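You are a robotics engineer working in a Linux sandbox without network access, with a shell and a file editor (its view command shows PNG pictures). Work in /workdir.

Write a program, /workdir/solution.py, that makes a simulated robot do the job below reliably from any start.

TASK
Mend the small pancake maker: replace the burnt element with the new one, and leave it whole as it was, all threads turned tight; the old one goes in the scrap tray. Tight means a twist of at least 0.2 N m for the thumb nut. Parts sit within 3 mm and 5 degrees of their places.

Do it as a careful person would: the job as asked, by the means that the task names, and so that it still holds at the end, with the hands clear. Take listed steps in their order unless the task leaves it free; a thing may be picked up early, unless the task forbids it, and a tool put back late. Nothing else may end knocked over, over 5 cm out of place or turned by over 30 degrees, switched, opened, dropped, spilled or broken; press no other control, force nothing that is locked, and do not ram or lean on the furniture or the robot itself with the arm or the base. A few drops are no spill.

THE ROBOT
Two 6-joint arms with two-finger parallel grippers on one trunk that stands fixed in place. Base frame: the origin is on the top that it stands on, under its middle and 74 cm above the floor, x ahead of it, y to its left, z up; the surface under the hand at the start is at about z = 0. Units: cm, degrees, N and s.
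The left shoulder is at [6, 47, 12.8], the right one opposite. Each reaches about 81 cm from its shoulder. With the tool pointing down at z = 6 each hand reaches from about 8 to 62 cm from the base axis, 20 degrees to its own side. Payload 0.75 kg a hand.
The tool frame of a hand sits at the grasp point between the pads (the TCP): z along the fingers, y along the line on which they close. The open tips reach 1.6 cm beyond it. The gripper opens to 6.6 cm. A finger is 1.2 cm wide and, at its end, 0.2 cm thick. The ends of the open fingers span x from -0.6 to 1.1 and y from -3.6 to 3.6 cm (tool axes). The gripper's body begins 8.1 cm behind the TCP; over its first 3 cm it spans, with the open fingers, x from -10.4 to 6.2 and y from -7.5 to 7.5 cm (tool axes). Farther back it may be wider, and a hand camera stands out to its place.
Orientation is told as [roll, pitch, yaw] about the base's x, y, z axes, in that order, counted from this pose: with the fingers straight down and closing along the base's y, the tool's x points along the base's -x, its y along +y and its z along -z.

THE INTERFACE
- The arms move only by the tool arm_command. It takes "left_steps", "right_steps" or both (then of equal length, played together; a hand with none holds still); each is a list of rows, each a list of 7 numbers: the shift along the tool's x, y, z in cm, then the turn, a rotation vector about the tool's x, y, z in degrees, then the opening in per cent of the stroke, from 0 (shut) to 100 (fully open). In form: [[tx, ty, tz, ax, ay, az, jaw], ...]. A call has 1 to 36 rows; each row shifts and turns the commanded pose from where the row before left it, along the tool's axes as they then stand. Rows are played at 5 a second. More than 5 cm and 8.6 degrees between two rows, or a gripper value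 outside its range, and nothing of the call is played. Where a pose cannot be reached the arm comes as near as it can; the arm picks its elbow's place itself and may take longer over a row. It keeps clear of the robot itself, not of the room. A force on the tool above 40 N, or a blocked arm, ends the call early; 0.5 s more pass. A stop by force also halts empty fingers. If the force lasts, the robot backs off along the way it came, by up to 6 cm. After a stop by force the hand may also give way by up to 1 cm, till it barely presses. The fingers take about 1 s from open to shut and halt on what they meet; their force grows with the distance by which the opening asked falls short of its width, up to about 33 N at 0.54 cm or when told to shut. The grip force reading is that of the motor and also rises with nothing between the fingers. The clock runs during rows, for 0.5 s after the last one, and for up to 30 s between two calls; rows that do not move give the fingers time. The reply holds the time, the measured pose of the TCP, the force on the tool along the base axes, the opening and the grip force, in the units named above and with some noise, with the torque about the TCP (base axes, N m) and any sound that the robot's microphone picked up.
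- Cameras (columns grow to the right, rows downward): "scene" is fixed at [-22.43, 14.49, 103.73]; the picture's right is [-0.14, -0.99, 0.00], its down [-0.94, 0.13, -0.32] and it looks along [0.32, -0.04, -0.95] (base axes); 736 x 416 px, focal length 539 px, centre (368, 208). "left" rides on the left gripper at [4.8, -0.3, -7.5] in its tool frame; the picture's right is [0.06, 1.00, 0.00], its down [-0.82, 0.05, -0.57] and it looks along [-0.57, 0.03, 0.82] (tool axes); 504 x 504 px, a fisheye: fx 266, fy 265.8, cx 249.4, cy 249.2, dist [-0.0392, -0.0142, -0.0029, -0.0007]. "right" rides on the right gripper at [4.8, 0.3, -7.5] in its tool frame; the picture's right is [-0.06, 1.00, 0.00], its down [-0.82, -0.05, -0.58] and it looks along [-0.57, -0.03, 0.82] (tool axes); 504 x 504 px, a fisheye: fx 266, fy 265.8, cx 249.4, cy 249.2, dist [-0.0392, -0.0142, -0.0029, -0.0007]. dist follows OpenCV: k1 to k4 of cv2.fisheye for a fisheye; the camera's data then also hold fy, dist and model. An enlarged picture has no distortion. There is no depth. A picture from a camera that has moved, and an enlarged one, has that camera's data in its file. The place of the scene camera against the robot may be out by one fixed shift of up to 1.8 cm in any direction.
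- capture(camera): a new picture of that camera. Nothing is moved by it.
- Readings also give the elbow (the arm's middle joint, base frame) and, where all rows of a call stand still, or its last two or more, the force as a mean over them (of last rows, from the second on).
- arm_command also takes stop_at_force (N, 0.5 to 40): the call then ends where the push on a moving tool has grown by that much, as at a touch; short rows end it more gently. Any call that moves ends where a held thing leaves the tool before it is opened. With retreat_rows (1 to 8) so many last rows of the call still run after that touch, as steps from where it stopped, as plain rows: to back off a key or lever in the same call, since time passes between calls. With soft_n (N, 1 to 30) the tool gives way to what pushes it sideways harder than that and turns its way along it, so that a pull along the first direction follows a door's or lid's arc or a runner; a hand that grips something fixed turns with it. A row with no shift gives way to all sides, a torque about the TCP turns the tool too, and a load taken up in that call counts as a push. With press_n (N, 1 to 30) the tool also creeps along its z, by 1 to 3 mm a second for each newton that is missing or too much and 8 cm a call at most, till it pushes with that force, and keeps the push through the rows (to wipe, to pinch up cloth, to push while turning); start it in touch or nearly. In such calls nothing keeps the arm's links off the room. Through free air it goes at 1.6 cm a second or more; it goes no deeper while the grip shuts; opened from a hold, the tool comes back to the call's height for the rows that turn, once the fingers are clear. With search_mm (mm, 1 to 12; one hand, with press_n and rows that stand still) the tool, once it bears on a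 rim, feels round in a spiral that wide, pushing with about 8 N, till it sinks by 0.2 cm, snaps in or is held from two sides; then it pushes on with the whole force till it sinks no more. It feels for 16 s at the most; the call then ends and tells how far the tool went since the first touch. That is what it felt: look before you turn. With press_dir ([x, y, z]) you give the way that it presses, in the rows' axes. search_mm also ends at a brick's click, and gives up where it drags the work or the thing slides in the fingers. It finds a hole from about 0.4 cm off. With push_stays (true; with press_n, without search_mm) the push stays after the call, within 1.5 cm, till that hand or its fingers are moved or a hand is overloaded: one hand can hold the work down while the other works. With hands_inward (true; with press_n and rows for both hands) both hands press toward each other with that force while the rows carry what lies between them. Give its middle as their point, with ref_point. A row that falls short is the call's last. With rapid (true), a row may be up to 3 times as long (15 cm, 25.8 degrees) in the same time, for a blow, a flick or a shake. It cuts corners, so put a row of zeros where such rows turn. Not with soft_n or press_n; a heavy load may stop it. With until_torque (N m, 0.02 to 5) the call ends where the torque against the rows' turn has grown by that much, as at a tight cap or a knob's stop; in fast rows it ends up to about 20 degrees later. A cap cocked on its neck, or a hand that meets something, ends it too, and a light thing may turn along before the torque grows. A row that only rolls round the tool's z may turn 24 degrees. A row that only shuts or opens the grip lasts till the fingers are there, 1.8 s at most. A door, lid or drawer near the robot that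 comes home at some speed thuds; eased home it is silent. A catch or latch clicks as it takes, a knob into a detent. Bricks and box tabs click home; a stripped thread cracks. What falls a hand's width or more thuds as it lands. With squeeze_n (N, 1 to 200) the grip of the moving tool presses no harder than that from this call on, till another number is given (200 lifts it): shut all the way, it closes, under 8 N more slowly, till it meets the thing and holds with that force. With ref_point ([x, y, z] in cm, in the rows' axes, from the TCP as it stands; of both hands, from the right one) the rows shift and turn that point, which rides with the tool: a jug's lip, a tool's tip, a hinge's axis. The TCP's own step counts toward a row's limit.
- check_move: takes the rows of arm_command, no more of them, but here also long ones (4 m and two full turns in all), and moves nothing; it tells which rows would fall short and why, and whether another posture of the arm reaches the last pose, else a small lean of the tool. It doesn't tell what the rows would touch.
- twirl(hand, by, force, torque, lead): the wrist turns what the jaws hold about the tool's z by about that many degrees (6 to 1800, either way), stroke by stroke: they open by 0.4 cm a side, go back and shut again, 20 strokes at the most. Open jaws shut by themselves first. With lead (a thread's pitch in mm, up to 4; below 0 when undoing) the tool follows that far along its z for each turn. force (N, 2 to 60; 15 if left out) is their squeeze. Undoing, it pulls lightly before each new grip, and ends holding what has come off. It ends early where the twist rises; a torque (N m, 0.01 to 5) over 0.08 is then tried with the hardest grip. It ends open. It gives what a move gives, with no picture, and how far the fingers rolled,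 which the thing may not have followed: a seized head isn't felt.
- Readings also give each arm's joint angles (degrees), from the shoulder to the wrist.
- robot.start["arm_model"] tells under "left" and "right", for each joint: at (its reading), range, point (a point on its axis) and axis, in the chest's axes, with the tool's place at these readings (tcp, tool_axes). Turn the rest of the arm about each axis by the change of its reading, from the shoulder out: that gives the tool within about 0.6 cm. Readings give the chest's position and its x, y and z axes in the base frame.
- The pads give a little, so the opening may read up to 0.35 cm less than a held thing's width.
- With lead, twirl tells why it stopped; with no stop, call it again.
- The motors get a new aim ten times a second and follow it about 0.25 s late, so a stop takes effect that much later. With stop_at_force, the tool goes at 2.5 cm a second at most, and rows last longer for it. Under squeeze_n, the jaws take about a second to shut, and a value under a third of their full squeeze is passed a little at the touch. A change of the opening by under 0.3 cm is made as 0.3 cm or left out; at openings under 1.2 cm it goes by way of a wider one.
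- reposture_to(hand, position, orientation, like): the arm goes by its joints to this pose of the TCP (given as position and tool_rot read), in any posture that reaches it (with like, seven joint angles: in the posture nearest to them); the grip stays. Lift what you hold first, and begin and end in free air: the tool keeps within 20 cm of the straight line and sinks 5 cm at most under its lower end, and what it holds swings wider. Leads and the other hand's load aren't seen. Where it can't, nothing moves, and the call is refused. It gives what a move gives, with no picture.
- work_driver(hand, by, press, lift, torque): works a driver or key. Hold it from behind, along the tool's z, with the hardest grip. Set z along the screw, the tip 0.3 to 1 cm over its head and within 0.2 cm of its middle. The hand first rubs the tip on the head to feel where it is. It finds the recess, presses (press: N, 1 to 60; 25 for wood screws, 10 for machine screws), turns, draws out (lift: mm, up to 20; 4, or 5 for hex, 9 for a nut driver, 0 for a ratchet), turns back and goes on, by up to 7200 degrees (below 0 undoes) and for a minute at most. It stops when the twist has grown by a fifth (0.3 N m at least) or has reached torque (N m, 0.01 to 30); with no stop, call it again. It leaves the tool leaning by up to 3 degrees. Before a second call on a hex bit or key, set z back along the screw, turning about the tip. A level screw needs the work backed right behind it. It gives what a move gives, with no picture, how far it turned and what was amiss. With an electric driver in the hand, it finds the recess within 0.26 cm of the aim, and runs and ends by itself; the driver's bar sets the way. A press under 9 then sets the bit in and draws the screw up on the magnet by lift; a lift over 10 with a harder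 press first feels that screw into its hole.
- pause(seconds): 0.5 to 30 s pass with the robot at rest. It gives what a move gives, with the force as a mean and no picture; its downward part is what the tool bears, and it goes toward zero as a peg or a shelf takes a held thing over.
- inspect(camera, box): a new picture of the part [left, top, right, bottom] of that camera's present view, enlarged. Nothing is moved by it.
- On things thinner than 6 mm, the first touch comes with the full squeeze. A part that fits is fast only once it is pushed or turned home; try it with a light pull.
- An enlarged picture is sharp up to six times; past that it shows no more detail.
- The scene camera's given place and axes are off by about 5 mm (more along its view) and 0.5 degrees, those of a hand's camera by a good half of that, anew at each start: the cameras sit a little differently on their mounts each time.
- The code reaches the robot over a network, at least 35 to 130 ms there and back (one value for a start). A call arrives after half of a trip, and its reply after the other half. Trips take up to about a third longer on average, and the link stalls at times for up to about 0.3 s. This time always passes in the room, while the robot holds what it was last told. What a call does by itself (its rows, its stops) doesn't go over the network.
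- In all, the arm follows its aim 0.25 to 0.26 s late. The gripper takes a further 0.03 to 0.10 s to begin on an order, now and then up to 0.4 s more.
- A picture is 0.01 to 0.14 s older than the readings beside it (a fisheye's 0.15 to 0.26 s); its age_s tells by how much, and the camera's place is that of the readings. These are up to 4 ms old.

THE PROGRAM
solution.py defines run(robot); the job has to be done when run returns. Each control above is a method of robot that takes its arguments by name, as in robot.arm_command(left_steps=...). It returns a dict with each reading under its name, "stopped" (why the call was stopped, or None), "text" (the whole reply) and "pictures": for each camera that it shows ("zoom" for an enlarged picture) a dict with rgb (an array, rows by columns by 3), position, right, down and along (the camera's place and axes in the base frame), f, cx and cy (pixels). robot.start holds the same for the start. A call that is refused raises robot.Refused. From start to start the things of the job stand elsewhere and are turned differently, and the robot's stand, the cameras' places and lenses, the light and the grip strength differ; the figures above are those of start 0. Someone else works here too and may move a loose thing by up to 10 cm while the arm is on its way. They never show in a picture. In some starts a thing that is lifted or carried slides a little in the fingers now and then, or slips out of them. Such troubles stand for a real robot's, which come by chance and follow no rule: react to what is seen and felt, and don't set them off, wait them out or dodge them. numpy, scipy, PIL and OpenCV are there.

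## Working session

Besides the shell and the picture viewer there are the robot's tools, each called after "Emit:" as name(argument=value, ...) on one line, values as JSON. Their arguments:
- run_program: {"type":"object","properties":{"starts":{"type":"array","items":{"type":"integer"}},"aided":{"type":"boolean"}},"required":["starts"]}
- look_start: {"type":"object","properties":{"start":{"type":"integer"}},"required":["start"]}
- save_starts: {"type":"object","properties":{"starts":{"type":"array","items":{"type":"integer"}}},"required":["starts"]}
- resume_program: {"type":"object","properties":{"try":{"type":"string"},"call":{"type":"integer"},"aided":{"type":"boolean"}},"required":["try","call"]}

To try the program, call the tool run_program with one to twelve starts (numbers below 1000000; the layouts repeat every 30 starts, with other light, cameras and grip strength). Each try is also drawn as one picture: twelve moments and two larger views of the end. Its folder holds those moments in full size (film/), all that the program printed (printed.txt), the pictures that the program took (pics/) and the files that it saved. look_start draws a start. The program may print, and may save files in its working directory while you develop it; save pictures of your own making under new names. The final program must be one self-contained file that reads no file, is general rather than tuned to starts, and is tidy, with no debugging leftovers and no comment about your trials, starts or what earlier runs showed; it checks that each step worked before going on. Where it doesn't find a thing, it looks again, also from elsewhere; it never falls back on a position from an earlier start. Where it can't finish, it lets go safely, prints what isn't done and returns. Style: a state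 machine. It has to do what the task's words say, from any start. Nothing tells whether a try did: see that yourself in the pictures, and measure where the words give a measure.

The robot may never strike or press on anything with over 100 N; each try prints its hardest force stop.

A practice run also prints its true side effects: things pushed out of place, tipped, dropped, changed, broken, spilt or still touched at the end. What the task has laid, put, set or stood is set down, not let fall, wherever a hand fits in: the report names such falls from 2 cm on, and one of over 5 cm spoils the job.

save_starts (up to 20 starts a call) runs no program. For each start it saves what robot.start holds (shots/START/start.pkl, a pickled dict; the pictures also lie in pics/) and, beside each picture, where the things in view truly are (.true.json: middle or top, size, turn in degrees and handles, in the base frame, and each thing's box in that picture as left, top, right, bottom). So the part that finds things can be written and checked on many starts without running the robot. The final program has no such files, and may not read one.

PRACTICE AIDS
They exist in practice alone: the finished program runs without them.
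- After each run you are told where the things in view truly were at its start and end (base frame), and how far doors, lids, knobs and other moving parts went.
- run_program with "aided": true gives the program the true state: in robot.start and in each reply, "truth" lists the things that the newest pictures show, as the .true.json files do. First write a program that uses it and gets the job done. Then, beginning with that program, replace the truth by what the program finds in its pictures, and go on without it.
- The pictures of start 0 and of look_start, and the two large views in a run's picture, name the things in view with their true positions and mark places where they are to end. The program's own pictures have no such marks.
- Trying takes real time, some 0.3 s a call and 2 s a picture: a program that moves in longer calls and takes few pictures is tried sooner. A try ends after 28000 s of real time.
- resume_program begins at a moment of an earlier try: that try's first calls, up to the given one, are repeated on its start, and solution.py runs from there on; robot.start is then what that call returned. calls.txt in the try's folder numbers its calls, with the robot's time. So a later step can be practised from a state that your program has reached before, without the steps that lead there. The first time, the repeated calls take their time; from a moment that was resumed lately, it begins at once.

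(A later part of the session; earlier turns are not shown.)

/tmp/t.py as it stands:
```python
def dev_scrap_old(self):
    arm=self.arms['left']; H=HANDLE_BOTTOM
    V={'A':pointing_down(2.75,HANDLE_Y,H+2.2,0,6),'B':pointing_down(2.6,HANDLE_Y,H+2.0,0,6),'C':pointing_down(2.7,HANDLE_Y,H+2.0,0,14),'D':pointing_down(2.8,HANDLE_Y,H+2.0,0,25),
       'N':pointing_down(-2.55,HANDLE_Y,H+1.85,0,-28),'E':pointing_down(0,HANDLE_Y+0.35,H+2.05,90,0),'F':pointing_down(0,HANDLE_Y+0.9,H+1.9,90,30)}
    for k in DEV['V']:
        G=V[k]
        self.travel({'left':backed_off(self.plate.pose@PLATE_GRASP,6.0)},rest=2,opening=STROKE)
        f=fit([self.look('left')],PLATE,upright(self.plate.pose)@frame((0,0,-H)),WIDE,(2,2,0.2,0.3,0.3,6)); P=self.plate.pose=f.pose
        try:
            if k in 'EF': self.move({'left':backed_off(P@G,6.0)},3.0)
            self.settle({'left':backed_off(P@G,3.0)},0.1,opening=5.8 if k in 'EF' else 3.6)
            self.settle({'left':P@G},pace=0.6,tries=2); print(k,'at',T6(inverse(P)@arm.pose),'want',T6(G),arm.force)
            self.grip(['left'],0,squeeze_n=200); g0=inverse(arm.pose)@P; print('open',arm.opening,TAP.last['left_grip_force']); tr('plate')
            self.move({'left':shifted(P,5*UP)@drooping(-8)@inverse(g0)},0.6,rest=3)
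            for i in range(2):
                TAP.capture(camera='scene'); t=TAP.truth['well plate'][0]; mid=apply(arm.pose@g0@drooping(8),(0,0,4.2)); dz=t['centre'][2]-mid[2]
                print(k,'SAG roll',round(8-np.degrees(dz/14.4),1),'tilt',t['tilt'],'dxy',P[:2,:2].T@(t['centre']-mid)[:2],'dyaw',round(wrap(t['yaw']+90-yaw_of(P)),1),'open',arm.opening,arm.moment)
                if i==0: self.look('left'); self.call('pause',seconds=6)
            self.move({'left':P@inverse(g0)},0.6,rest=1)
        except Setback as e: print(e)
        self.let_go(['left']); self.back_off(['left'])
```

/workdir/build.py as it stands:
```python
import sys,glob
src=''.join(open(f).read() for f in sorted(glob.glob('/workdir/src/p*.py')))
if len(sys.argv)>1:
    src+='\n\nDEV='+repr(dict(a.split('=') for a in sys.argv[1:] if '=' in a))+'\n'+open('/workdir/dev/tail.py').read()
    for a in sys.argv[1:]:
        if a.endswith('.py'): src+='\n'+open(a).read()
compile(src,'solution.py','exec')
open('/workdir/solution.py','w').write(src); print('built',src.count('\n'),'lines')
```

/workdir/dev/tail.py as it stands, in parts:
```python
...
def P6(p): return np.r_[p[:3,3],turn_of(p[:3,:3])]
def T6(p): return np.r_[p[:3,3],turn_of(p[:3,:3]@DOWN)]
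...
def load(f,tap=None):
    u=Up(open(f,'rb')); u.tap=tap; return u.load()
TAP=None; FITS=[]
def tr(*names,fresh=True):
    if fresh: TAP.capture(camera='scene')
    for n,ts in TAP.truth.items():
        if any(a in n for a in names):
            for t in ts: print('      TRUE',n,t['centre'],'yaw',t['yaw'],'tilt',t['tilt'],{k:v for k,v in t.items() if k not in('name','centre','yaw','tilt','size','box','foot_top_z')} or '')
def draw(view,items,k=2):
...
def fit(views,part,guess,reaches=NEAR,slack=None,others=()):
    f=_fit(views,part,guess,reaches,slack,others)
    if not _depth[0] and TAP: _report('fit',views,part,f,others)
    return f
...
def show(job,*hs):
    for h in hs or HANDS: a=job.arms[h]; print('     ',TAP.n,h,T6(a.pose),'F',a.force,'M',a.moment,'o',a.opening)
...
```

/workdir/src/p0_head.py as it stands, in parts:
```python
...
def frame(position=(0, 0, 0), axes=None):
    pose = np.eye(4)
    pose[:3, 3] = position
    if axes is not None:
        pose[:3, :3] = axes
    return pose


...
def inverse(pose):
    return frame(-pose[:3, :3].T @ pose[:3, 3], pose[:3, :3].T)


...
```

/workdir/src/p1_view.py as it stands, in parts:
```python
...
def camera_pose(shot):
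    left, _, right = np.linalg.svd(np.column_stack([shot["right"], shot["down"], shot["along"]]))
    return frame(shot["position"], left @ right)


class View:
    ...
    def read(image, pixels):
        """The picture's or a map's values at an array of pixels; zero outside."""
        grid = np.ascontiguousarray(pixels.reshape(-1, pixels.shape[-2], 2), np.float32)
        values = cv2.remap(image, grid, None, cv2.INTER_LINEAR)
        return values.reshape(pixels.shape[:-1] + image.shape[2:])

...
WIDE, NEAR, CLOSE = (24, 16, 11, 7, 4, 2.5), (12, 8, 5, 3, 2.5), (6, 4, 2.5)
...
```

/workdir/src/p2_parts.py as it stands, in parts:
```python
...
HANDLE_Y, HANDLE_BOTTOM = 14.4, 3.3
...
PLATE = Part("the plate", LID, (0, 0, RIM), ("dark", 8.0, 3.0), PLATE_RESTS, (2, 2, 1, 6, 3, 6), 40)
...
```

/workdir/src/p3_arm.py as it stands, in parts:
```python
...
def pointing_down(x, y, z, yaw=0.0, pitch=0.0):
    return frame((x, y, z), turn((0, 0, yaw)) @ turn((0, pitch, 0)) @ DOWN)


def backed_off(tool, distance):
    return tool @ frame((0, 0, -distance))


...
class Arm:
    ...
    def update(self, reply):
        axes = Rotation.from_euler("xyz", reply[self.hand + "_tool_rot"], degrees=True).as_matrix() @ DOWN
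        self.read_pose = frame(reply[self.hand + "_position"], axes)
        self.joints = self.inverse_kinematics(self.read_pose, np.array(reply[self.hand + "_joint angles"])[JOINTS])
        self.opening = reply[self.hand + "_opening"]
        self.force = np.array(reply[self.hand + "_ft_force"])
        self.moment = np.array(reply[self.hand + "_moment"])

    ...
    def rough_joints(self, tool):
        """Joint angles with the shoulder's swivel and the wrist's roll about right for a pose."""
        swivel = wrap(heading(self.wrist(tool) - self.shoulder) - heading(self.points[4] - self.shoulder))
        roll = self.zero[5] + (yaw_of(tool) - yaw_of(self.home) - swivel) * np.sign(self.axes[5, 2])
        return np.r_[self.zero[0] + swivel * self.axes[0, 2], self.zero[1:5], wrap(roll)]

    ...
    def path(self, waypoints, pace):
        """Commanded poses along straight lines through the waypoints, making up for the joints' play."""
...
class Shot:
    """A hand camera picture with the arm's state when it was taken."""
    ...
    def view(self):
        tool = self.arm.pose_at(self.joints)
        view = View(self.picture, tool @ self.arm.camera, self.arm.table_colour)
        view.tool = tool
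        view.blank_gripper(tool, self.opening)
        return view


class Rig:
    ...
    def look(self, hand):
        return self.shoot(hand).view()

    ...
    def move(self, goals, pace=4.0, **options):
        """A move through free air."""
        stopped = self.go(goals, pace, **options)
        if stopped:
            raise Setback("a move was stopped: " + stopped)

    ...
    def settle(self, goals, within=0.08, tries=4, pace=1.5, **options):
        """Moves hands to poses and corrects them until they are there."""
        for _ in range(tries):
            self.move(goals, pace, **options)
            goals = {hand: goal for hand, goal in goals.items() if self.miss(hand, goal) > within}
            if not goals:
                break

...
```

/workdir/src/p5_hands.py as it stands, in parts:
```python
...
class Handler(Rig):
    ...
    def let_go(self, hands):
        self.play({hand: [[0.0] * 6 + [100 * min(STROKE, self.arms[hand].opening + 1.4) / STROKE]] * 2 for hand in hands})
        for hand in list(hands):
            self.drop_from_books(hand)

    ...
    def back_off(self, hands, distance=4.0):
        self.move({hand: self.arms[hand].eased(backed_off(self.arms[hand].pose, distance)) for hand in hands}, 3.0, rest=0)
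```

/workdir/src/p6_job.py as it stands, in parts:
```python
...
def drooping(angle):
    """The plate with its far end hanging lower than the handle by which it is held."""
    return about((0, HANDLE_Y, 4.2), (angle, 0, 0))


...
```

View /tmp/m.png

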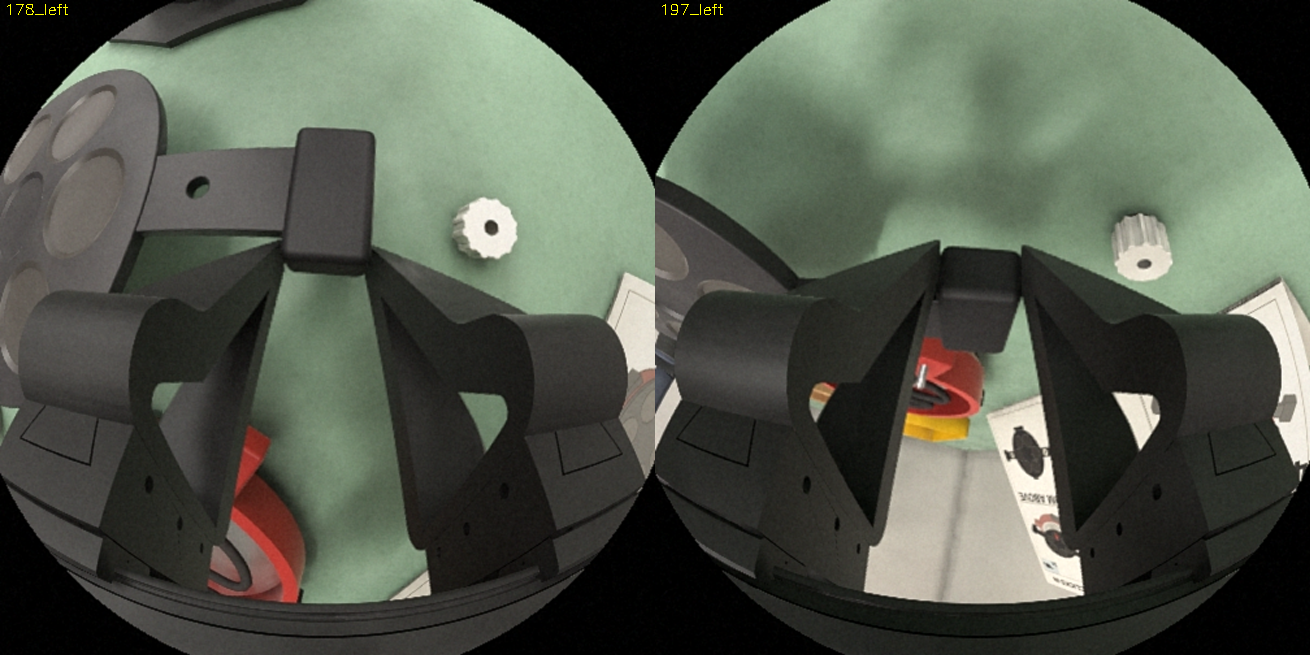

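```bash
cd /workdir; python3 - <<'EOF'
s=open('/tmp/t.py').read()
i=s.index("    V={"); j=s.index("    for k in")
s=s[:i]+"    V={k:pointing_down(x,HANDLE_Y,H+z,0,p) for k,(x,z,p) in zip('GHIJKLM',[(-2.15,2.2,0),(-2.3,2.2,-10),(-2.55,2.25,-20),(-2.75,2.2,-28),(-2.55,2.2,-10),(-2.85,2.25,-20),(-2.7,2.5,-20)])}\n"+s[j:]
s=s.replace("drooping(-8)","drooping(-3)").replace("drooping(8)","drooping(3)").replace("round(8-np","round(3-np").replace("seconds=6","seconds=2")
s=s.replace("self.let_go(['left']); self.back","self.let_go(['left']); show(self,'left'); self.back")
open('/tmp/t.py','w').write(s)
EOF
python3 build.py ck=24:088_scrap_old V=GHIJKLM draw=0 /tmp/t.py
```

```text
built 1565 lines
```

Emit:
resume_program(try="024_start18", call=88, aided=true)

```text
start 18: the program ran to its end; ended at 320 s after 124 calls; force stops 0; side effects: none; picture: runs/026_start18/film.png
truly, at the start (base frame, cm): well plate middle [27.0, 11.0, 4.2], turned -90.0 degrees; new element middle [6.7, -22.5, 1.5], turned -59.0 degrees; thumb nut middle [27.0, 21.4, 6.0], turned -90.0 degrees; thumb nut middle [27.0, 0.6, 6.0], turned -90.0 degrees; scrap tray top [37.0, -16.5, 0.4], turned -90.0 degrees; leaflet middle [51.8, 19.7, 13.3], turned -84.0 degrees; scrap tray middle [37.0, -16.5, 1.8], turned -90.0 degrees; card insert middle [20.0, -16.0, 1.4], turned -90.0 degrees; small pancake maker middle [26.8, 11.0, 2.9], turned -90.0 degrees
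truly, at the end (base frame, cm): well plate middle [15.3, 23.0, 1.1], turned -139.0 degrees; new element middle [6.7, -22.5, 1.5], turned -59.0 degrees; thumb nut middle [31.1, 35.0, 1.1], turned -163.0 degrees; thumb nut middle [32.9, -1.1, 1.1], turned 176.0 degrees; burnt element middle [26.7, 10.9, 2.9], turned -90.0 degrees; scrap tray top [37.0, -16.5, 0.4], turned -90.0 degrees; card insert middle [20.0, -16.0, 1.4], turned -90.0 degrees; small pancake maker middle [26.7, 10.9, 2.9], turned -90.0 degrees; scrap tray middle [37.0, -16.5, 1.8], turned -90.0 degrees; leaflet middle [51.8, 19.7, 13.3], turned -84.0 degrees
AG roll 7.6 tilt 20 dxy [0.23 0.27] dyaw 0.7 open 2.45 [ 0.32 -0.56 -0.01]
I SAG roll 8.0 tilt 20 dxy [0.21 0.29] dyaw 0.7 open 2.45 [ 0.39 -0.57 -0.02]
      141 left [ 24.29  34.26   2.28 -10.9  -17.92 -58.62] F [-0.4  0.1 -0.4] M [-0.01  0.    0.  ] o 3.78
   (144) fit PLATE: [ 13.48  24.57  -3.27   0.01  -0.01 -57.71] mid [13.48 24.57  1.21] share 0.61 n 77
J at [ -2.8   14.38   5.47  -0.07 -28.19  -0.12] want [ -2.75  14.4    5.5    0.   -28.     0.  ] [0.5 1.  1.7]
open 2.36 33.0
      TRUE well plate [13.7, 24.4, 0.9] yaw -147.0 tilt 0 
J SAG roll 6.9 tilt 21 dxy [0.18 0.27] dyaw 0.7 open 2.45 [ 0.44 -0.54  0.09]
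J SAG roll 6.9 tilt 21 dxy [0.19 0.31] dyaw 0.7 open 2.45 [ 0.43 -0.54  0.02]
      158 left [ 24.17  34.4    2.19 -14.76 -25.62 -55.88] F [-1.5  0.7  0.5] M [-0.03  0.04  0.  ] o 3.78
   (161) fit PLATE: [ 13.76  24.28  -3.27   0.01  -0.01 -55.99] mid [13.76 24.28  1.21] share 0.61 n 79
K at [ -2.61  14.37   5.48   0.12 -10.05  -0.43] want [ -2.55  14.4    5.5    0.   -10.     0.  ] [ 0.3 -0.5  2. ]
open 2.36 33.3
      TRUE well plate [14.0, 24.1, 0.9] yaw -145.0 tilt 0 
K SAG roll 7.0 tilt 18 dxy [0.06 0.2 ] dyaw 1.0 open 2.42 [ 0.39 -0.55 -0.01]
K SAG roll 10.5 tilt 24 dxy [-0.02  0.31] dyaw 1.0 open 2.48 [ 0.42 -0.53  0.01]
      176 left [ 24.16  34.4    2.11  -4.77  -8.92 -55.59] F [0.4 0.4 1.9] M [0.02 0.08 0.01] o 3.78
   (179) fit PLATE: [ 14.11  24.02  -3.26   0.02  -0.02 -53.65] mid [14.11 24.02  1.22] share 0.66 n 85
L at [ -2.77  14.43   5.84   0.22 -20.64  -0.01] want [ -2.85  14.4    5.55   0.   -20.     0.  ] [ 3.  -0.6 -0.3]
open 2.36 33.0
      TRUE well plate [14.4, 23.8, 0.9] yaw -143.0 tilt 0 
L SAG roll 10.9 tilt 24 dxy [0.63 0.51] dyaw 1.7 open 2.48 [ 0.4  -0.47  0.07]
L SAG roll 11.1 tilt 24 dxy [0.65 0.43] dyaw 1.7 open 2.48 [ 0.37 -0.46  0.01]
      194 left [ 24.    34.63   2.66  -9.92 -18.54 -51.3 ] F [-0.3  0.4  0.2] M [-0.01  0.04  0.05] o 3.78
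   (197) fit PLATE: [ 14.73  23.34  -3.28   0.01  -0.   -49.69] mid [14.73 23.34  1.2 ] share 0.62 n 78
M at [ -2.69  14.44   5.85   0.08 -19.82   0.09] want [ -2.7  14.4   5.8   0.  -20.    0. ] [0.5 0.2 2.1]
open 2.36 33.6
      TRUE well plate [15.0, 23.2, 0.9] yaw -139.0 tilt 0 
M SAG roll 10.7 tilt 25 dxy [0.33 0.46] dyaw 1.7 open 2.48 [ 0.47 -0.49 -0.03]
M SAG roll 11.0 tilt 25 dxy [0.29 0.45] dyaw 1.7 open 2.48 [ 0.46 -0.47  0.  ]
      211 left [ 24.02  34.38   2.68  -9.26 -18.38 -47.56] F [1.  0.5 2.6] M [ 0.07  0.08 -0.03] o 3.78
END call 212 t 320.2 real 199
```

```bash
cd /workdir; grep -v "TRUE\|fit PL" runs/026_start18/printed.txt | cut -c1-150 | head -24
```

```text
resumed /workdir/runs/024_start18/ck_088_scrap_old.pkl
== scrap_old at call 88 t 150
G at [-2.15 14.44  5.46 -0.07  0.11 -0.56] want [-2.15 14.4   5.5   0.    0.    0.  ] [-2.5  2.1  1.3]
open 2.36 32.6
G SAG roll 4.9 tilt 9 dxy [0.11 0.22] dyaw 0.6 open 2.42 [ 0.35 -0.64 -0.06]
G SAG roll 5.7 tilt 9 dxy [0.11 0.29] dyaw 0.6 open 2.42 [ 0.34 -0.62 -0.02]
      105 left [ 24.23  34.15   2.14  -0.09   0.79 -61.06] F [-0.3  0.3  2. ] M [0.05 0.07 0.01] o 3.78
H at [ -2.26  14.4    5.46   0.16 -10.17  -0.3 ] want [ -2.3  14.4   5.5   0.  -10.    0. ] [-0.6 -0.7  2.6]
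open 2.36 33.6
H SAG roll 7.2 tilt 19 dxy [0.12 0.16] dyaw 0.7 open 2.45 [ 0.34 -0.57 -0.02]
H SAG roll 7.7 tilt 19 dxy [0.1  0.23] dyaw -0.3 open 2.45 [ 0.33 -0.58  0.01]
      123 left [ 24.21  34.12   2.06  -5.85  -9.03 -60.29] F [ 0.1 -0.7  1.5] M [ 0.08  0.07 -0.03] o 3.78
I at [ -2.55  14.42   5.51   0.27 -19.96   0.05] want [ -2.55  14.4    5.55   0.   -20.     0.  ] [0.6 0.2 1.3]
open 2.36 33.0
I SAG roll 7.6 tilt 20 dxy [0.23 0.27] dyaw 0.7 open 2.45 [ 0.32 -0.56 -0.01]
I SAG roll 8.0 tilt 20 dxy [0.21 0.29] dyaw 0.7 open 2.45 [ 0.39 -0.57 -0.02]
      141 left [ 24.29  34.26   2.28 -10.9  -17.92 -58.62] F [-0.4  0.1 -0.4] M [-0.01  0.    0.  ] o 3.78
J at [ -2.8   14.38   5.47  -0.07 -28.19  -0.12] want [ -2.75  14.4    5.5    0.   -28.     0.  ] [0.5 1.  1.7]
open 2.36 33.0
J SAG roll 6.9 tilt 21 dxy [0.18 0.27] dyaw 0.7 open 2.45 [ 0.44 -0.54  0.09]
J SAG roll 6.9 tilt 21 dxy [0.19 0.31] dyaw 0.7 open 2.45 [ 0.43 -0.54  0.02]
      158 left [ 24.17  34.4    2.19 -14.76 -25.62 -55.88] F [-1.5  0.7  0.5] M [-0.03  0.04  0.  ] o 3.78
K at [ -2.61  14.37   5.48   0.12 -10.05  -0.43] want [ -2.55  14.4    5.5    0.   -10.     0.  ] [ 0.3 -0.5  2. ]
open 2.36 33.3
```

```bash
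cd /workdir; python3 - <<'EOF'
s=open('/tmp/t.py').read()
i=s.index("    V={"); j=s.index("    for k in")
s=s[:i]+"    V={k:pointing_down(x,HANDLE_Y,H+z,0,p) for k,(x,z,p) in zip('PQRSTUW',[(-1.9,2.2,0),(-1.5,2.2,0),(-1.8,2.2,-10),(-2.0,2.2,-20),(-2.3,2.2,-28),(2.2,2.2,6),(2.4,2.1,25)])}\n"+s[j:]
s=s.replace("self.settle({'left':backed_off(P@G,3.0)},0.1,opening=5.8 if k in 'EF' else 3.6)","O=frame((np.sign(G[0,3])*1.0,0,0)); self.settle({'left':P@O@backed_off(G,3.0)},0.15,opening=3.4); self.move({'left':P@O@G},1.0)")
s=s.replace("self.settle({'left':P@G},pace=0.6,tries=2)","self.settle({'left':P@G},pace=0.3,tries=2)")
s=s.replace("g0=inverse(arm.pose)@P; print","v=self.look('left'); P=fit([v],PLATE,P,NEAR,(1,.3,.1,.1,.1,2)).pose if G[0,3]>0 else P; print(T6(inverse(P)@arm.pose)); g0=inverse(arm.pose)@P; print")
s=s.replace("self.back_off(['left'])","self.move({'left':P@O@G},1.0); self.back_off(['left'])")
open('/tmp/t.py','w').write(s)
EOF
python3 build.py ck=24:088_scrap_old V=PQRSTUW draw=0 /tmp/t.py
```

```text
built 1565 lines
```

Emit:
resume_program(try="024_start18", call=88, aided=true)

```text
start 18: the program ran to its end; ended at 326 s after 136 calls; force stops 0; side effects: none; picture: runs/027_start18/film.png
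truly, at the start (base frame, cm): well plate middle [27.0, 11.0, 4.2], turned -90.0 degrees; new element middle [6.7, -22.5, 1.5], turned -59.0 degrees; thumb nut middle [27.0, 21.4, 6.0], turned -90.0 degrees; thumb nut middle [27.0, 0.6, 6.0], turned -90.0 degrees; scrap tray top [37.0, -16.5, 0.4], turned -90.0 degrees; leaflet middle [51.8, 19.7, 13.3], turned -84.0 degrees; scrap tray middle [37.0, -16.5, 1.8], turned -90.0 degrees; card insert middle [20.0, -16.0, 1.4], turned -90.0 degrees; small pancake maker middle [26.8, 11.0, 2.9], turned -90.0 degrees
truly, at the end (base frame, cm): well plate middle [13.5, 23.1, 0.9], turned -148.0 degrees; new element middle [6.7, -22.5, 1.5], turned -59.0 degrees; thumb nut middle [31.1, 35.0, 1.1], turned -163.0 degrees; thumb nut middle [32.9, -1.1, 1.1], turned 176.0 degrees; burnt element middle [26.7, 10.9, 2.9], turned -90.0 degrees; scrap tray top [37.0, -16.5, 0.4], turned -90.0 degrees; small pancake maker middle [26.7, 10.9, 2.9], turned -90.0 degrees; card insert middle [20.0, -16.0, 1.4], turned -90.0 degrees; leaflet middle [51.8, 19.7, 13.3], turned -84.0 degrees; scrap tray middle [37.0, -16.5, 1.8], turned -90.0 degrees
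63 23.5   1.22] share 0.62 n 78
S at [ -2.06  14.31   5.48  -0.12 -19.65  -0.42] want [ -2.   14.4   5.5   0.  -20.    0. ] [-0.5  1.2 -0.5]
[ -2.06  14.34   5.47  -0.1  -19.55  -0.32]
open 2.36 32.9
      TRUE well plate [13.9, 23.1, 0.9] yaw -149.0 tilt 0 
S SAG roll 1.8 tilt 2 dxy [0.26 0.11] dyaw -2.4 open 2.39 [ 0.3  -0.54  0.02]
S SAG roll 1.7 tilt 2 dxy [0.36 0.09] dyaw -2.4 open 2.39 [ 0.33 -0.54  0.07]
      166 left [ 24.6   32.35   2.09 -10.98 -17.27 -56.54] F [-3.1 -0.6  9.6] M [ 0.16 -0.04  0.08] o 3.72
   (170) fit PLATE: [ 13.68  23.05  -3.25   0.02  -0.02 -59.39] mid [13.68 23.05  1.23] share 0.62 n 77
T at [ -2.35  14.43   5.47   0.34 -27.81  -0.26] want [ -2.3  14.4   5.5   0.  -28.    0. ] [-1.9  2.1  0. ]
[ -2.31  14.39   5.48   0.31 -27.81  -0.36]
open 2.36 33.1
      TRUE well plate [14.0, 22.9, 0.9] yaw -149.0 tilt 0 
T SAG roll 1.0 tilt 1 dxy [0.26 0.22] dyaw -1.6 open 2.36 [ 0.33 -0.55  0.04]
T SAG roll 0.8 tilt 1 dxy [0.3  0.16] dyaw -1.6 open 2.36 [ 0.35 -0.53  0.07]
      186 left [ 24.72  32.16   2.28 -14.67 -24.74 -57.94] F [-0.9 -1.   0.5] M [-0.04  0.    0.  ] o 3.78
   (190) fit PLATE: [ 13.74  22.72  -3.27   0.01  -0.02 -59.37] mid [13.74 22.72  1.21] share 0.62 n 77
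U at [ 2.1  14.4   5.44 -0.14  6.25 -0.3 ] want [ 2.2 14.4  5.5  0.   6.   0. ] [ 0.1 -0.6  2.1]
   (196) fit PLATE: [ 13.7   22.93  -3.2    0.02  -0.03 -58.58] mid [13.7  22.93  1.28] share 0.54 n 44 BAD
[ 2.42 14.33  5.31  0.09  6.45 -1.1 ]
open 2.36 32.9
      TRUE well plate [13.9, 22.7, 0.9] yaw -148.0 tilt 0 
U SAG roll 2.2 tilt 1 dxy [0.25 0.07] dyaw 0.6 open 2.39 [ 0.17 -0.71 -0.03]
U SAG roll 2.5 tilt 1 dxy [0.17 0.05] dyaw 0.6 open 2.39 [ 0.19 -0.65 -0.02]
      204 left [ 27.1   28.33   2.09   2.94   5.95 -59.98] F [0.5 0.1 1.6] M [0.06 0.11 0.01] o 3.75
   (208) fit PLATE: [ 13.56  23.1   -3.25   0.01  -0.01 -58.93] mid [13.56 23.1   1.23] share 0.62 n 80
W at [ 2.36 14.28  5.4   0.06 25.28  0.17] want [ 2.4 14.4  5.4  0.  25.   0. ] [-0.8 -0.4 -2.1]
   (214) fit PLATE: [ 13.48  23.2   -3.14   0.04  -0.03 -58.11] mid [13.47 23.2   1.34] share 0.60 n 73
[ 2.71 14.32  5.31  0.15 25.16 -0.72]
open 2.36 33.5
      TRUE well plate [13.6, 23.0, 0.9] yaw -148.0 tilt 0 
W SAG roll 2.2 tilt 1 dxy [0.18 0.04] dyaw 1.1 open 2.36 [ 0.25 -0.66  0.02]
W SAG roll 2.0 tilt 1 dxy [0.11 0.02] dyaw 1.1 open 2.36 [ 0.21 -0.71 -0.01]
      222 left [ 26.95  28.4    2.23  12.4   22.94 -58.96] F [-0.4 -0.3  0.5] M [-0.04  0.02  0.04] o 3.78
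END call 224 t 326.4 real 194
```

```bash
cd /workdir; grep -v "^open\| left \[" runs/027_start18/printed.txt | cut -c1-125 | head -36
```

```text
resumed /workdir/runs/024_start18/ck_088_scrap_old.pkl
== scrap_old at call 88 t 150
   (90) fit PLATE: [ 12.67  25.3   -3.24   0.01  -0.01 -60.63] mid [12.67 25.3   1.24] share 0.59 n 76
P at [-1.84 14.51  5.61  0.59 -0.57 -0.12] want [-1.9 14.4  5.5  0.   0.   0. ] [ 2.7 -2.1  0. ]
[-1.84 14.45  5.63  0.49 -0.67 -0.02]
      TRUE well plate [13.1, 25.0, 0.9] yaw -151.0 tilt 0 
P SAG roll 5.5 tilt 14 dxy [0.42 0.23] dyaw 0.6 open 2.39 [ 0.37 -0.55 -0.04]
P SAG roll 5.7 tilt 14 dxy [0.41 0.28] dyaw 0.6 open 2.39 [ 0.31 -0.59 -0.05]
   (108) fit PLATE: [ 12.69  24.86  -3.29   0.01  -0.01 -60.64] mid [12.68 24.86  1.19] share 0.59 n 75
Q at [-1.42 14.35  5.67  0.17 -0.54 -0.12] want [-1.5 14.4  5.5  0.   0.   0. ] [ 2.2 -1.9 -0.9]
[-1.43 14.33  5.67  0.36 -0.42 -0.02]
      TRUE well plate [13.0, 24.3, 0.9] yaw -152.0 tilt 0 
Q SAG roll 5.9 tilt 15 dxy [0.84 0.17] dyaw 0.6 open 2.42 [ 0.36 -0.55 -0.03]
Q SAG roll 5.8 tilt 15 dxy [0.78 0.15] dyaw 0.6 open 2.42 [ 0.36 -0.56 -0.02]
   (129) fit PLATE: [ 13.13  24.23  -3.34  -0.02   0.   -60.28] mid [13.13 24.23  1.14] share 0.66 n 82
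R at [ -1.87  14.26   5.37  -0.13 -10.07   0.25] want [ -1.8  14.4   5.5   0.  -10.    0. ] [ 0.3 -0.6  1.1]
[ -1.87  14.3    5.37  -0.33 -10.28  -0.06]
      TRUE well plate [13.4, 23.7, 0.9] yaw -151.0 tilt 0 
R SAG roll 8.2 tilt 22 dxy [0.14 0.1 ] dyaw -1.7 open 2.45 [ 0.34 -0.57  0.03]
R SAG roll 8.0 tilt 22 dxy [0.17 0.05] dyaw -1.7 open 2.45 [ 0.37 -0.57 -0.01]
   (149) fit PLATE: [ 13.63  23.5   -3.26   0.    -0.01 -58.6 ] mid [13.63 23.5   1.22] share 0.62 n 78
S at [ -2.06  14.31   5.48  -0.12 -19.65  -0.42] want [ -2.   14.4   5.5   0.  -20.    0. ] [-0.5  1.2 -0.5]
[ -2.06  14.34   5.47  -0.1  -19.55  -0.32]
      TRUE well plate [13.9, 23.1, 0.9] yaw -149.0 tilt 0 
S SAG roll 1.8 tilt 2 dxy [0.26 0.11] dyaw -2.4 open 2.39 [ 0.3  -0.54  0.02]
S SAG roll 1.7 tilt 2 dxy [0.36 0.09] dyaw -2.4 open 2.39 [ 0.33 -0.54  0.07]
   (170) fit PLATE: [ 13.68  23.05  -3.25   0.02  -0.02 -59.39] mid [13.68 23.05  1.23] share 0.62 n 77
T at [ -2.35  14.43   5.47   0.34 -27.81  -0.26] want [ -2.3  14.4   5.5   0.  -28.    0. ] [-1.9  2.1  0. ]
[ -2.31  14.39   5.48   0.31 -27.81  -0.36]
      TRUE well plate [14.0, 22.9, 0.9] yaw -149.0 tilt 0 
T SAG roll 1.0 tilt 1 dxy [0.26 0.22] dyaw -1.6 open 2.36 [ 0.33 -0.55  0.04]
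T SAG roll 0.8 tilt 1 dxy [0.3  0.16] dyaw -1.6 open 2.36 [ 0.35 -0.53  0.07]
   (190) fit PLATE: [ 13.74  22.72  -3.27   0.01  -0.02 -59.37] mid [13.74 22.72  1.21] share 0.62 n 77
U at [ 2.1  14.4   5.44 -0.14  6.25 -0.3 ] want [ 2.2 14.4  5.5  0.   6.   0. ] [ 0.1 -0.6  2.1]
   (196) fit PLATE: [ 13.7   22.93  -3.2    0.02  -0.03 -58.58] mid [13.7  22.93  1.28] share 0.54 n 44 BAD
[ 2.42 14.33  5.31  0.09  6.45 -1.1 ]
```

```bash
cd /workdir; python3 - <<'EOF'
s=open('/tmp/t.py').read()
i=s.index("    V={"); j=s.index("    for k in")
s=s[:i]+"    V={k:pointing_down(x,HANDLE_Y,H+z,0,p) for k,(x,z,p) in zip('abcdefgh',[(2.2,2.45,6),(2.2,2.7,6),(2.2,2.3,0),(2.3,2.2,12),(2.35,2.5,12),(2.2,2.2,6),(2.3,2.2,12),(2.4,2.2,18)])}\n"+s[j:]
s=s.replace("squeeze_n=200","squeeze_n=22 if k in 'fgh' else 200").replace("print('open',arm.opening,TAP.last['left_grip_force']); tr('plate')","print('open',arm.opening,TAP.last['left_grip_force'])")
open('/tmp/t.py','w').write(s)
EOF
python3 build.py ck=24:088_scrap_old V=abcdefgh draw=0 /tmp/t.py
```

```text
built 1565 lines
```

Emit:
resume_program(try="024_start18", call=88, aided=true)

```text
start 18: the program ran to its end; ended at 331 s after 139 calls; force stops 0; side effects: none; picture: runs/028_start18/film.png
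truly, at the start (base frame, cm): well plate middle [27.0, 11.0, 4.2], turned -90.0 degrees; new element middle [6.7, -22.5, 1.5], turned -59.0 degrees; thumb nut middle [27.0, 21.4, 6.0], turned -90.0 degrees; thumb nut middle [27.0, 0.6, 6.0], turned -90.0 degrees; scrap tray top [37.0, -16.5, 0.4], turned -90.0 degrees; leaflet middle [51.8, 19.7, 13.3], turned -84.0 degrees; scrap tray middle [37.0, -16.5, 1.8], turned -90.0 degrees; card insert middle [20.0, -16.0, 1.4], turned -90.0 degrees; small pancake maker middle [26.8, 11.0, 2.9], turned -90.0 degrees
truly, at the end (base frame, cm): well plate middle [11.6, 27.0, 0.9], turned -150.0 degrees; new element middle [6.7, -22.5, 1.5], turned -59.0 degrees; thumb nut middle [31.1, 35.0, 1.1], turned -163.0 degrees; thumb nut middle [32.9, -1.1, 1.1], turned 176.0 degrees; burnt element middle [26.7, 10.9, 2.9], turned -90.0 degrees; scrap tray top [37.0, -16.5, 0.4], turned -90.0 degrees; card insert middle [20.0, -16.0, 1.4], turned -90.0 degrees; small pancake maker middle [26.7, 10.9, 2.9], turned -90.0 degrees; scrap tray middle [37.0, -16.5, 1.8], turned -90.0 degrees; leaflet middle [51.8, 19.7, 13.3], turned -84.0 degrees
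: [ 12.41  25.97  -3.26   0.01  -0.01 -58.46] mid [12.41 25.97  1.22] share 0.55 n 72
e at [ 2.36 14.53  5.8   0.29 11.72 -0.12] want [ 2.35 14.4   5.8   0.   12.    0.  ] [ 2.4 -2.6 -0.7]
   (167) fit PLATE: [ 12.53  26.12  -3.23   0.02  -0.02 -58.08] mid [12.53 26.12  1.25] share 0.57 n 49
[ 2.5  14.32  5.77  0.42 11.73 -0.51]
open 2.36 32.7
e SAG roll 2.5 tilt 1 dxy [0.19 0.08] dyaw 1.1 open 2.39 [ 0.18 -0.68 -0.03]
e SAG roll 2.3 tilt 1 dxy [0.31 0.1 ] dyaw 1.1 open 2.39 [ 0.2  -0.67 -0.01]
      174 left [ 25.86  31.54   2.53   5.94  10.7  -58.72] F [ 0.  -0.6  1.2] M [0.07 0.09 0.05] o 3.78
   (178) fit PLATE: [ 12.36  26.14  -3.31   0.02  -0.01 -58.06] mid [12.36 26.14  1.17] share 0.63 n 82
f at [ 2.27 14.42  5.58  0.24  5.8   0.06] want [ 2.2 14.4  5.5  0.   6.   0. ] [ 3.  -3.4 -1. ]
   (184) fit PLATE: [ 12.41  26.23  -3.21   0.03  -0.02 -57.67] mid [12.41 26.23  1.27] share 0.57 n 47
[ 2.4  14.34  5.48  0.44  5.8  -0.45]
open 2.39 19.8
f SAG roll 12.4 tilt 10 dxy [0.2  0.28] dyaw 0.7 open 2.6 [ 0.22 -0.63 -0.03]
f SAG roll 12.2 tilt 10 dxy [0.28 0.31] dyaw 0.7 open 2.6 [ 0.18 -0.62 -0.03]
      191 left [ 26.2   31.95   2.45   3.49   4.6  -58.49] F [3.  1.1 9.8] M [-0.05  0.22  0.01] o 3.72
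   (195) fit PLATE: [ 12.17  26.12  -3.27   0.01  -0.01 -58.39] mid [12.17 26.12  1.21] share 0.60 n 75
g at [ 2.2  14.49  5.59 -0.08 11.73 -0.02] want [ 2.3 14.4  5.5  0.  12.   0. ] [ 2.1 -2.5 -1.1]
   (201) fit PLATE: [ 12.19  26.3   -3.26   0.01  -0.02 -57.69] mid [12.18 26.3   1.22] share 0.54 n 46 BAD
[ 2.46 14.34  5.58 -0.02 11.93 -0.63]
open 2.39 19.5
g SAG roll 10.5 tilt 9 dxy [-0.15  0.25] dyaw -0.3 open 2.6 [ 0.16 -0.65  0.02]
g SAG roll 10.6 tilt 9 dxy [-0.07  0.28] dyaw -0.3 open 2.6 [ 0.17 -0.66 -0.06]
      208 left [ 25.52  31.82   2.35   5.73  10.94 -58.56] F [ 0.9 -0.6  1.4] M [0.04 0.08 0.04] o 3.78
   (212) fit PLATE: [ 11.89  26.63  -3.29  -0.    -0.01 -59.2 ] mid [11.89 26.63  1.19] share 0.58 n 75
h at [ 2.32 14.29  5.52 -0.11 17.86  0.07] want [ 2.4 14.4  5.5  0.  18.   0. ] [ 1.1 -0.6 -2.2]
   (218) fit PLATE: [ 11.77  26.67  -3.19   0.02  -0.02 -58.31] mid [11.77 26.67  1.29] share 0.56 n 50
[ 2.56 14.34  5.46 -0.01 17.86 -0.71]
open 2.39 19.5
h SAG roll 9.6 tilt 8 dxy [-0.22  0.25] dyaw -0.7 open 2.57 [ 0.18 -0.66 -0.06]
h SAG roll 9.8 tilt 8 dxy [-0.26  0.22] dyaw -0.7 open 2.57 [ 0.17 -0.65 -0.04]
      225 left [ 25.2   32.11   2.27   8.54  16.59 -59.39] F [0.4 0.9 1.4] M [-0.04 -0.04  0.  ] o 3.78
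END call 227 t 331.0 real 242
```

```bash
cd /workdir; grep -v " left \[\|fit PL" runs/028_start18/printed.txt | cut -c1-125 | head -28
```

```text
resumed /workdir/runs/024_start18/ck_088_scrap_old.pkl
== scrap_old at call 88 t 150
a at [ 2.23 14.43  5.72 -0.04  6.04 -0.4 ] want [ 2.2  14.4   5.75  0.    6.    0.  ] [-1.3  0.7  0.5]
[ 2.36 14.33  5.67 -0.04  6.04 -0.72]
open 2.36 32.7
a SAG roll 2.1 tilt 1 dxy [0.25 0.02] dyaw 1.3 open 2.36 [ 0.17 -0.66 -0.03]
a SAG roll 2.3 tilt 1 dxy [0.23 0.08] dyaw 1.3 open 2.36 [ 0.19 -0.67 -0.04]
b at [ 2.19 14.4   5.86 -0.3   5.95  0.4 ] want [ 2.2 14.4  6.   0.   6.   0. ] [ 0.4 -0.9  3. ]
[ 2.36 14.34  5.73 -0.3   6.06  0.06]
open 2.36 32.9
b SAG roll 1.9 tilt 1 dxy [0.35 0.03] dyaw 0.8 open 2.36 [ 0.17 -0.64 -0.03]
b SAG roll 2.1 tilt 2 dxy [0.44 0.07] dyaw 0.8 open 2.36 [ 0.19 -0.64 -0.05]
c at [ 2.18 14.35  5.47 -0.4   0.02  0.04] want [ 2.2 14.4  5.6  0.   0.   0. ] [ 0.7 -0.2  2.8]
[ 2.34 14.37  5.34 -0.51  0.12 -0.64]
open 2.36 33.7
c SAG roll 1.9 tilt 2 dxy [0.29 0.06] dyaw 1.0 open 2.36 [ 0.14 -0.67 -0.03]
c SAG roll 1.7 tilt 2 dxy [0.2  0.06] dyaw 1.0 open 2.36 [ 0.18 -0.68 -0.04]
d at [ 2.29 14.39  5.6  -0.01 11.83  0.14] want [ 2.3 14.4  5.5  0.  12.   0. ] [ 2.2 -2.9 -2.1]
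[ 2.45 14.31  5.62  0.05 12.13 -0.45]
open 2.36 33.3
d SAG roll 1.3 tilt 1 dxy [0.22 0.03] dyaw 0.3 open 2.36 [ 0.18 -0.67 -0.04]
d SAG roll 1.7 tilt 1 dxy [0.21 0.11] dyaw 0.3 open 2.36 [ 0.27 -0.6  -0.05]
e at [ 2.36 14.53  5.8   0.29 11.72 -0.12] want [ 2.35 14.4   5.8   0.   12.    0.  ] [ 2.4 -2.6 -0.7]
[ 2.5  14.32  5.77  0.42 11.73 -0.51]
open 2.36 32.7
e SAG roll 2.5 tilt 1 dxy [0.19 0.08] dyaw 1.1 open 2.39 [ 0.18 -0.68 -0.03]
e SAG roll 2.3 tilt 1 dxy [0.31 0.1 ] dyaw 1.1 open 2.39 [ 0.2  -0.67 -0.01]
f at [ 2.27 14.42  5.58  0.24  5.8   0.06] want [ 2.2 14.4  5.5  0.   6.   0. ] [ 3.  -3.4 -1. ]
```

```bash
cd /workdir; cat runs/028_start18/pics/115_left.json | head -c 700; echo; cat > dev/off.py <<'EOF'
import sys,glob,json,os,subprocess,numpy as np,cv2
src=''.join(open(f).read() for f in sorted(glob.glob('/workdir/src/p*.py')))+"\nDEV={'draw':'0'}\n"+open('/workdir/dev/tail.py').read()
import types
S=types.ModuleType('solution'); sys.modules['solution']=S; exec(compile(src,'sol','exec'),S.__dict__); globals().update({k:v for k,v in S.__dict__.items() if not k.startswith('__')})
def job_of(pat): return load(sorted(glob.glob('/workdir/runs/'+pat))[0])[0]
def view_of(job,png,opening):
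    d=json.load(open(png[:-4]+'.json')); d['rgb']=cv2.imread(png)[...,::-1].copy()
    hand='left' if 'left' in os.path.basename(png) else 'right'; arm=job.arms[hand]
    tool=camera_pose(d)@inverse(arm.given_camera); arm.joints=arm.rough_joints(tool); arm.opening=opening
    return Shot(arm,d).view()
EOF
cat > /tmp/a.py <<'EOF'
import sys; sys.path.insert(0,'/workdir/dev')
from off import *
job=job_of('024_start18/ck_088*')
fs=sorted(glob.glob('/workdir/runs/028_start18/pics/*left.png')); print([os.path.basename(f) for f in fs[:6]])
v=view_of(job,fs[0],6.6); f=fit([v],PLATE,job.plate.pose,WIDE,(2,2,.2,.3,.3,6)); print(P6(f.pose),f.share)
a=draw(v,[(PLATE,f.pose,[])]); m=cv2.resize(np.dstack([v.maps['dark']]*3)*255,None,fx=2,fy=2).astype(np.uint8)
cv2.imwrite('/tmp/m.png',np.hstack([a,m])[:640])
EOF
python3 /tmp/a.py
```

```text
['116_left.png', '124_left.png', '127_left.png', '135_left.png', '142_left.png', '146_left.png']
[ 12.67  25.3   -3.24   0.01  -0.01 -60.64] 0.5891472868217055cat: runs/028_start18/pics/115_left.json: No such file or directory
```

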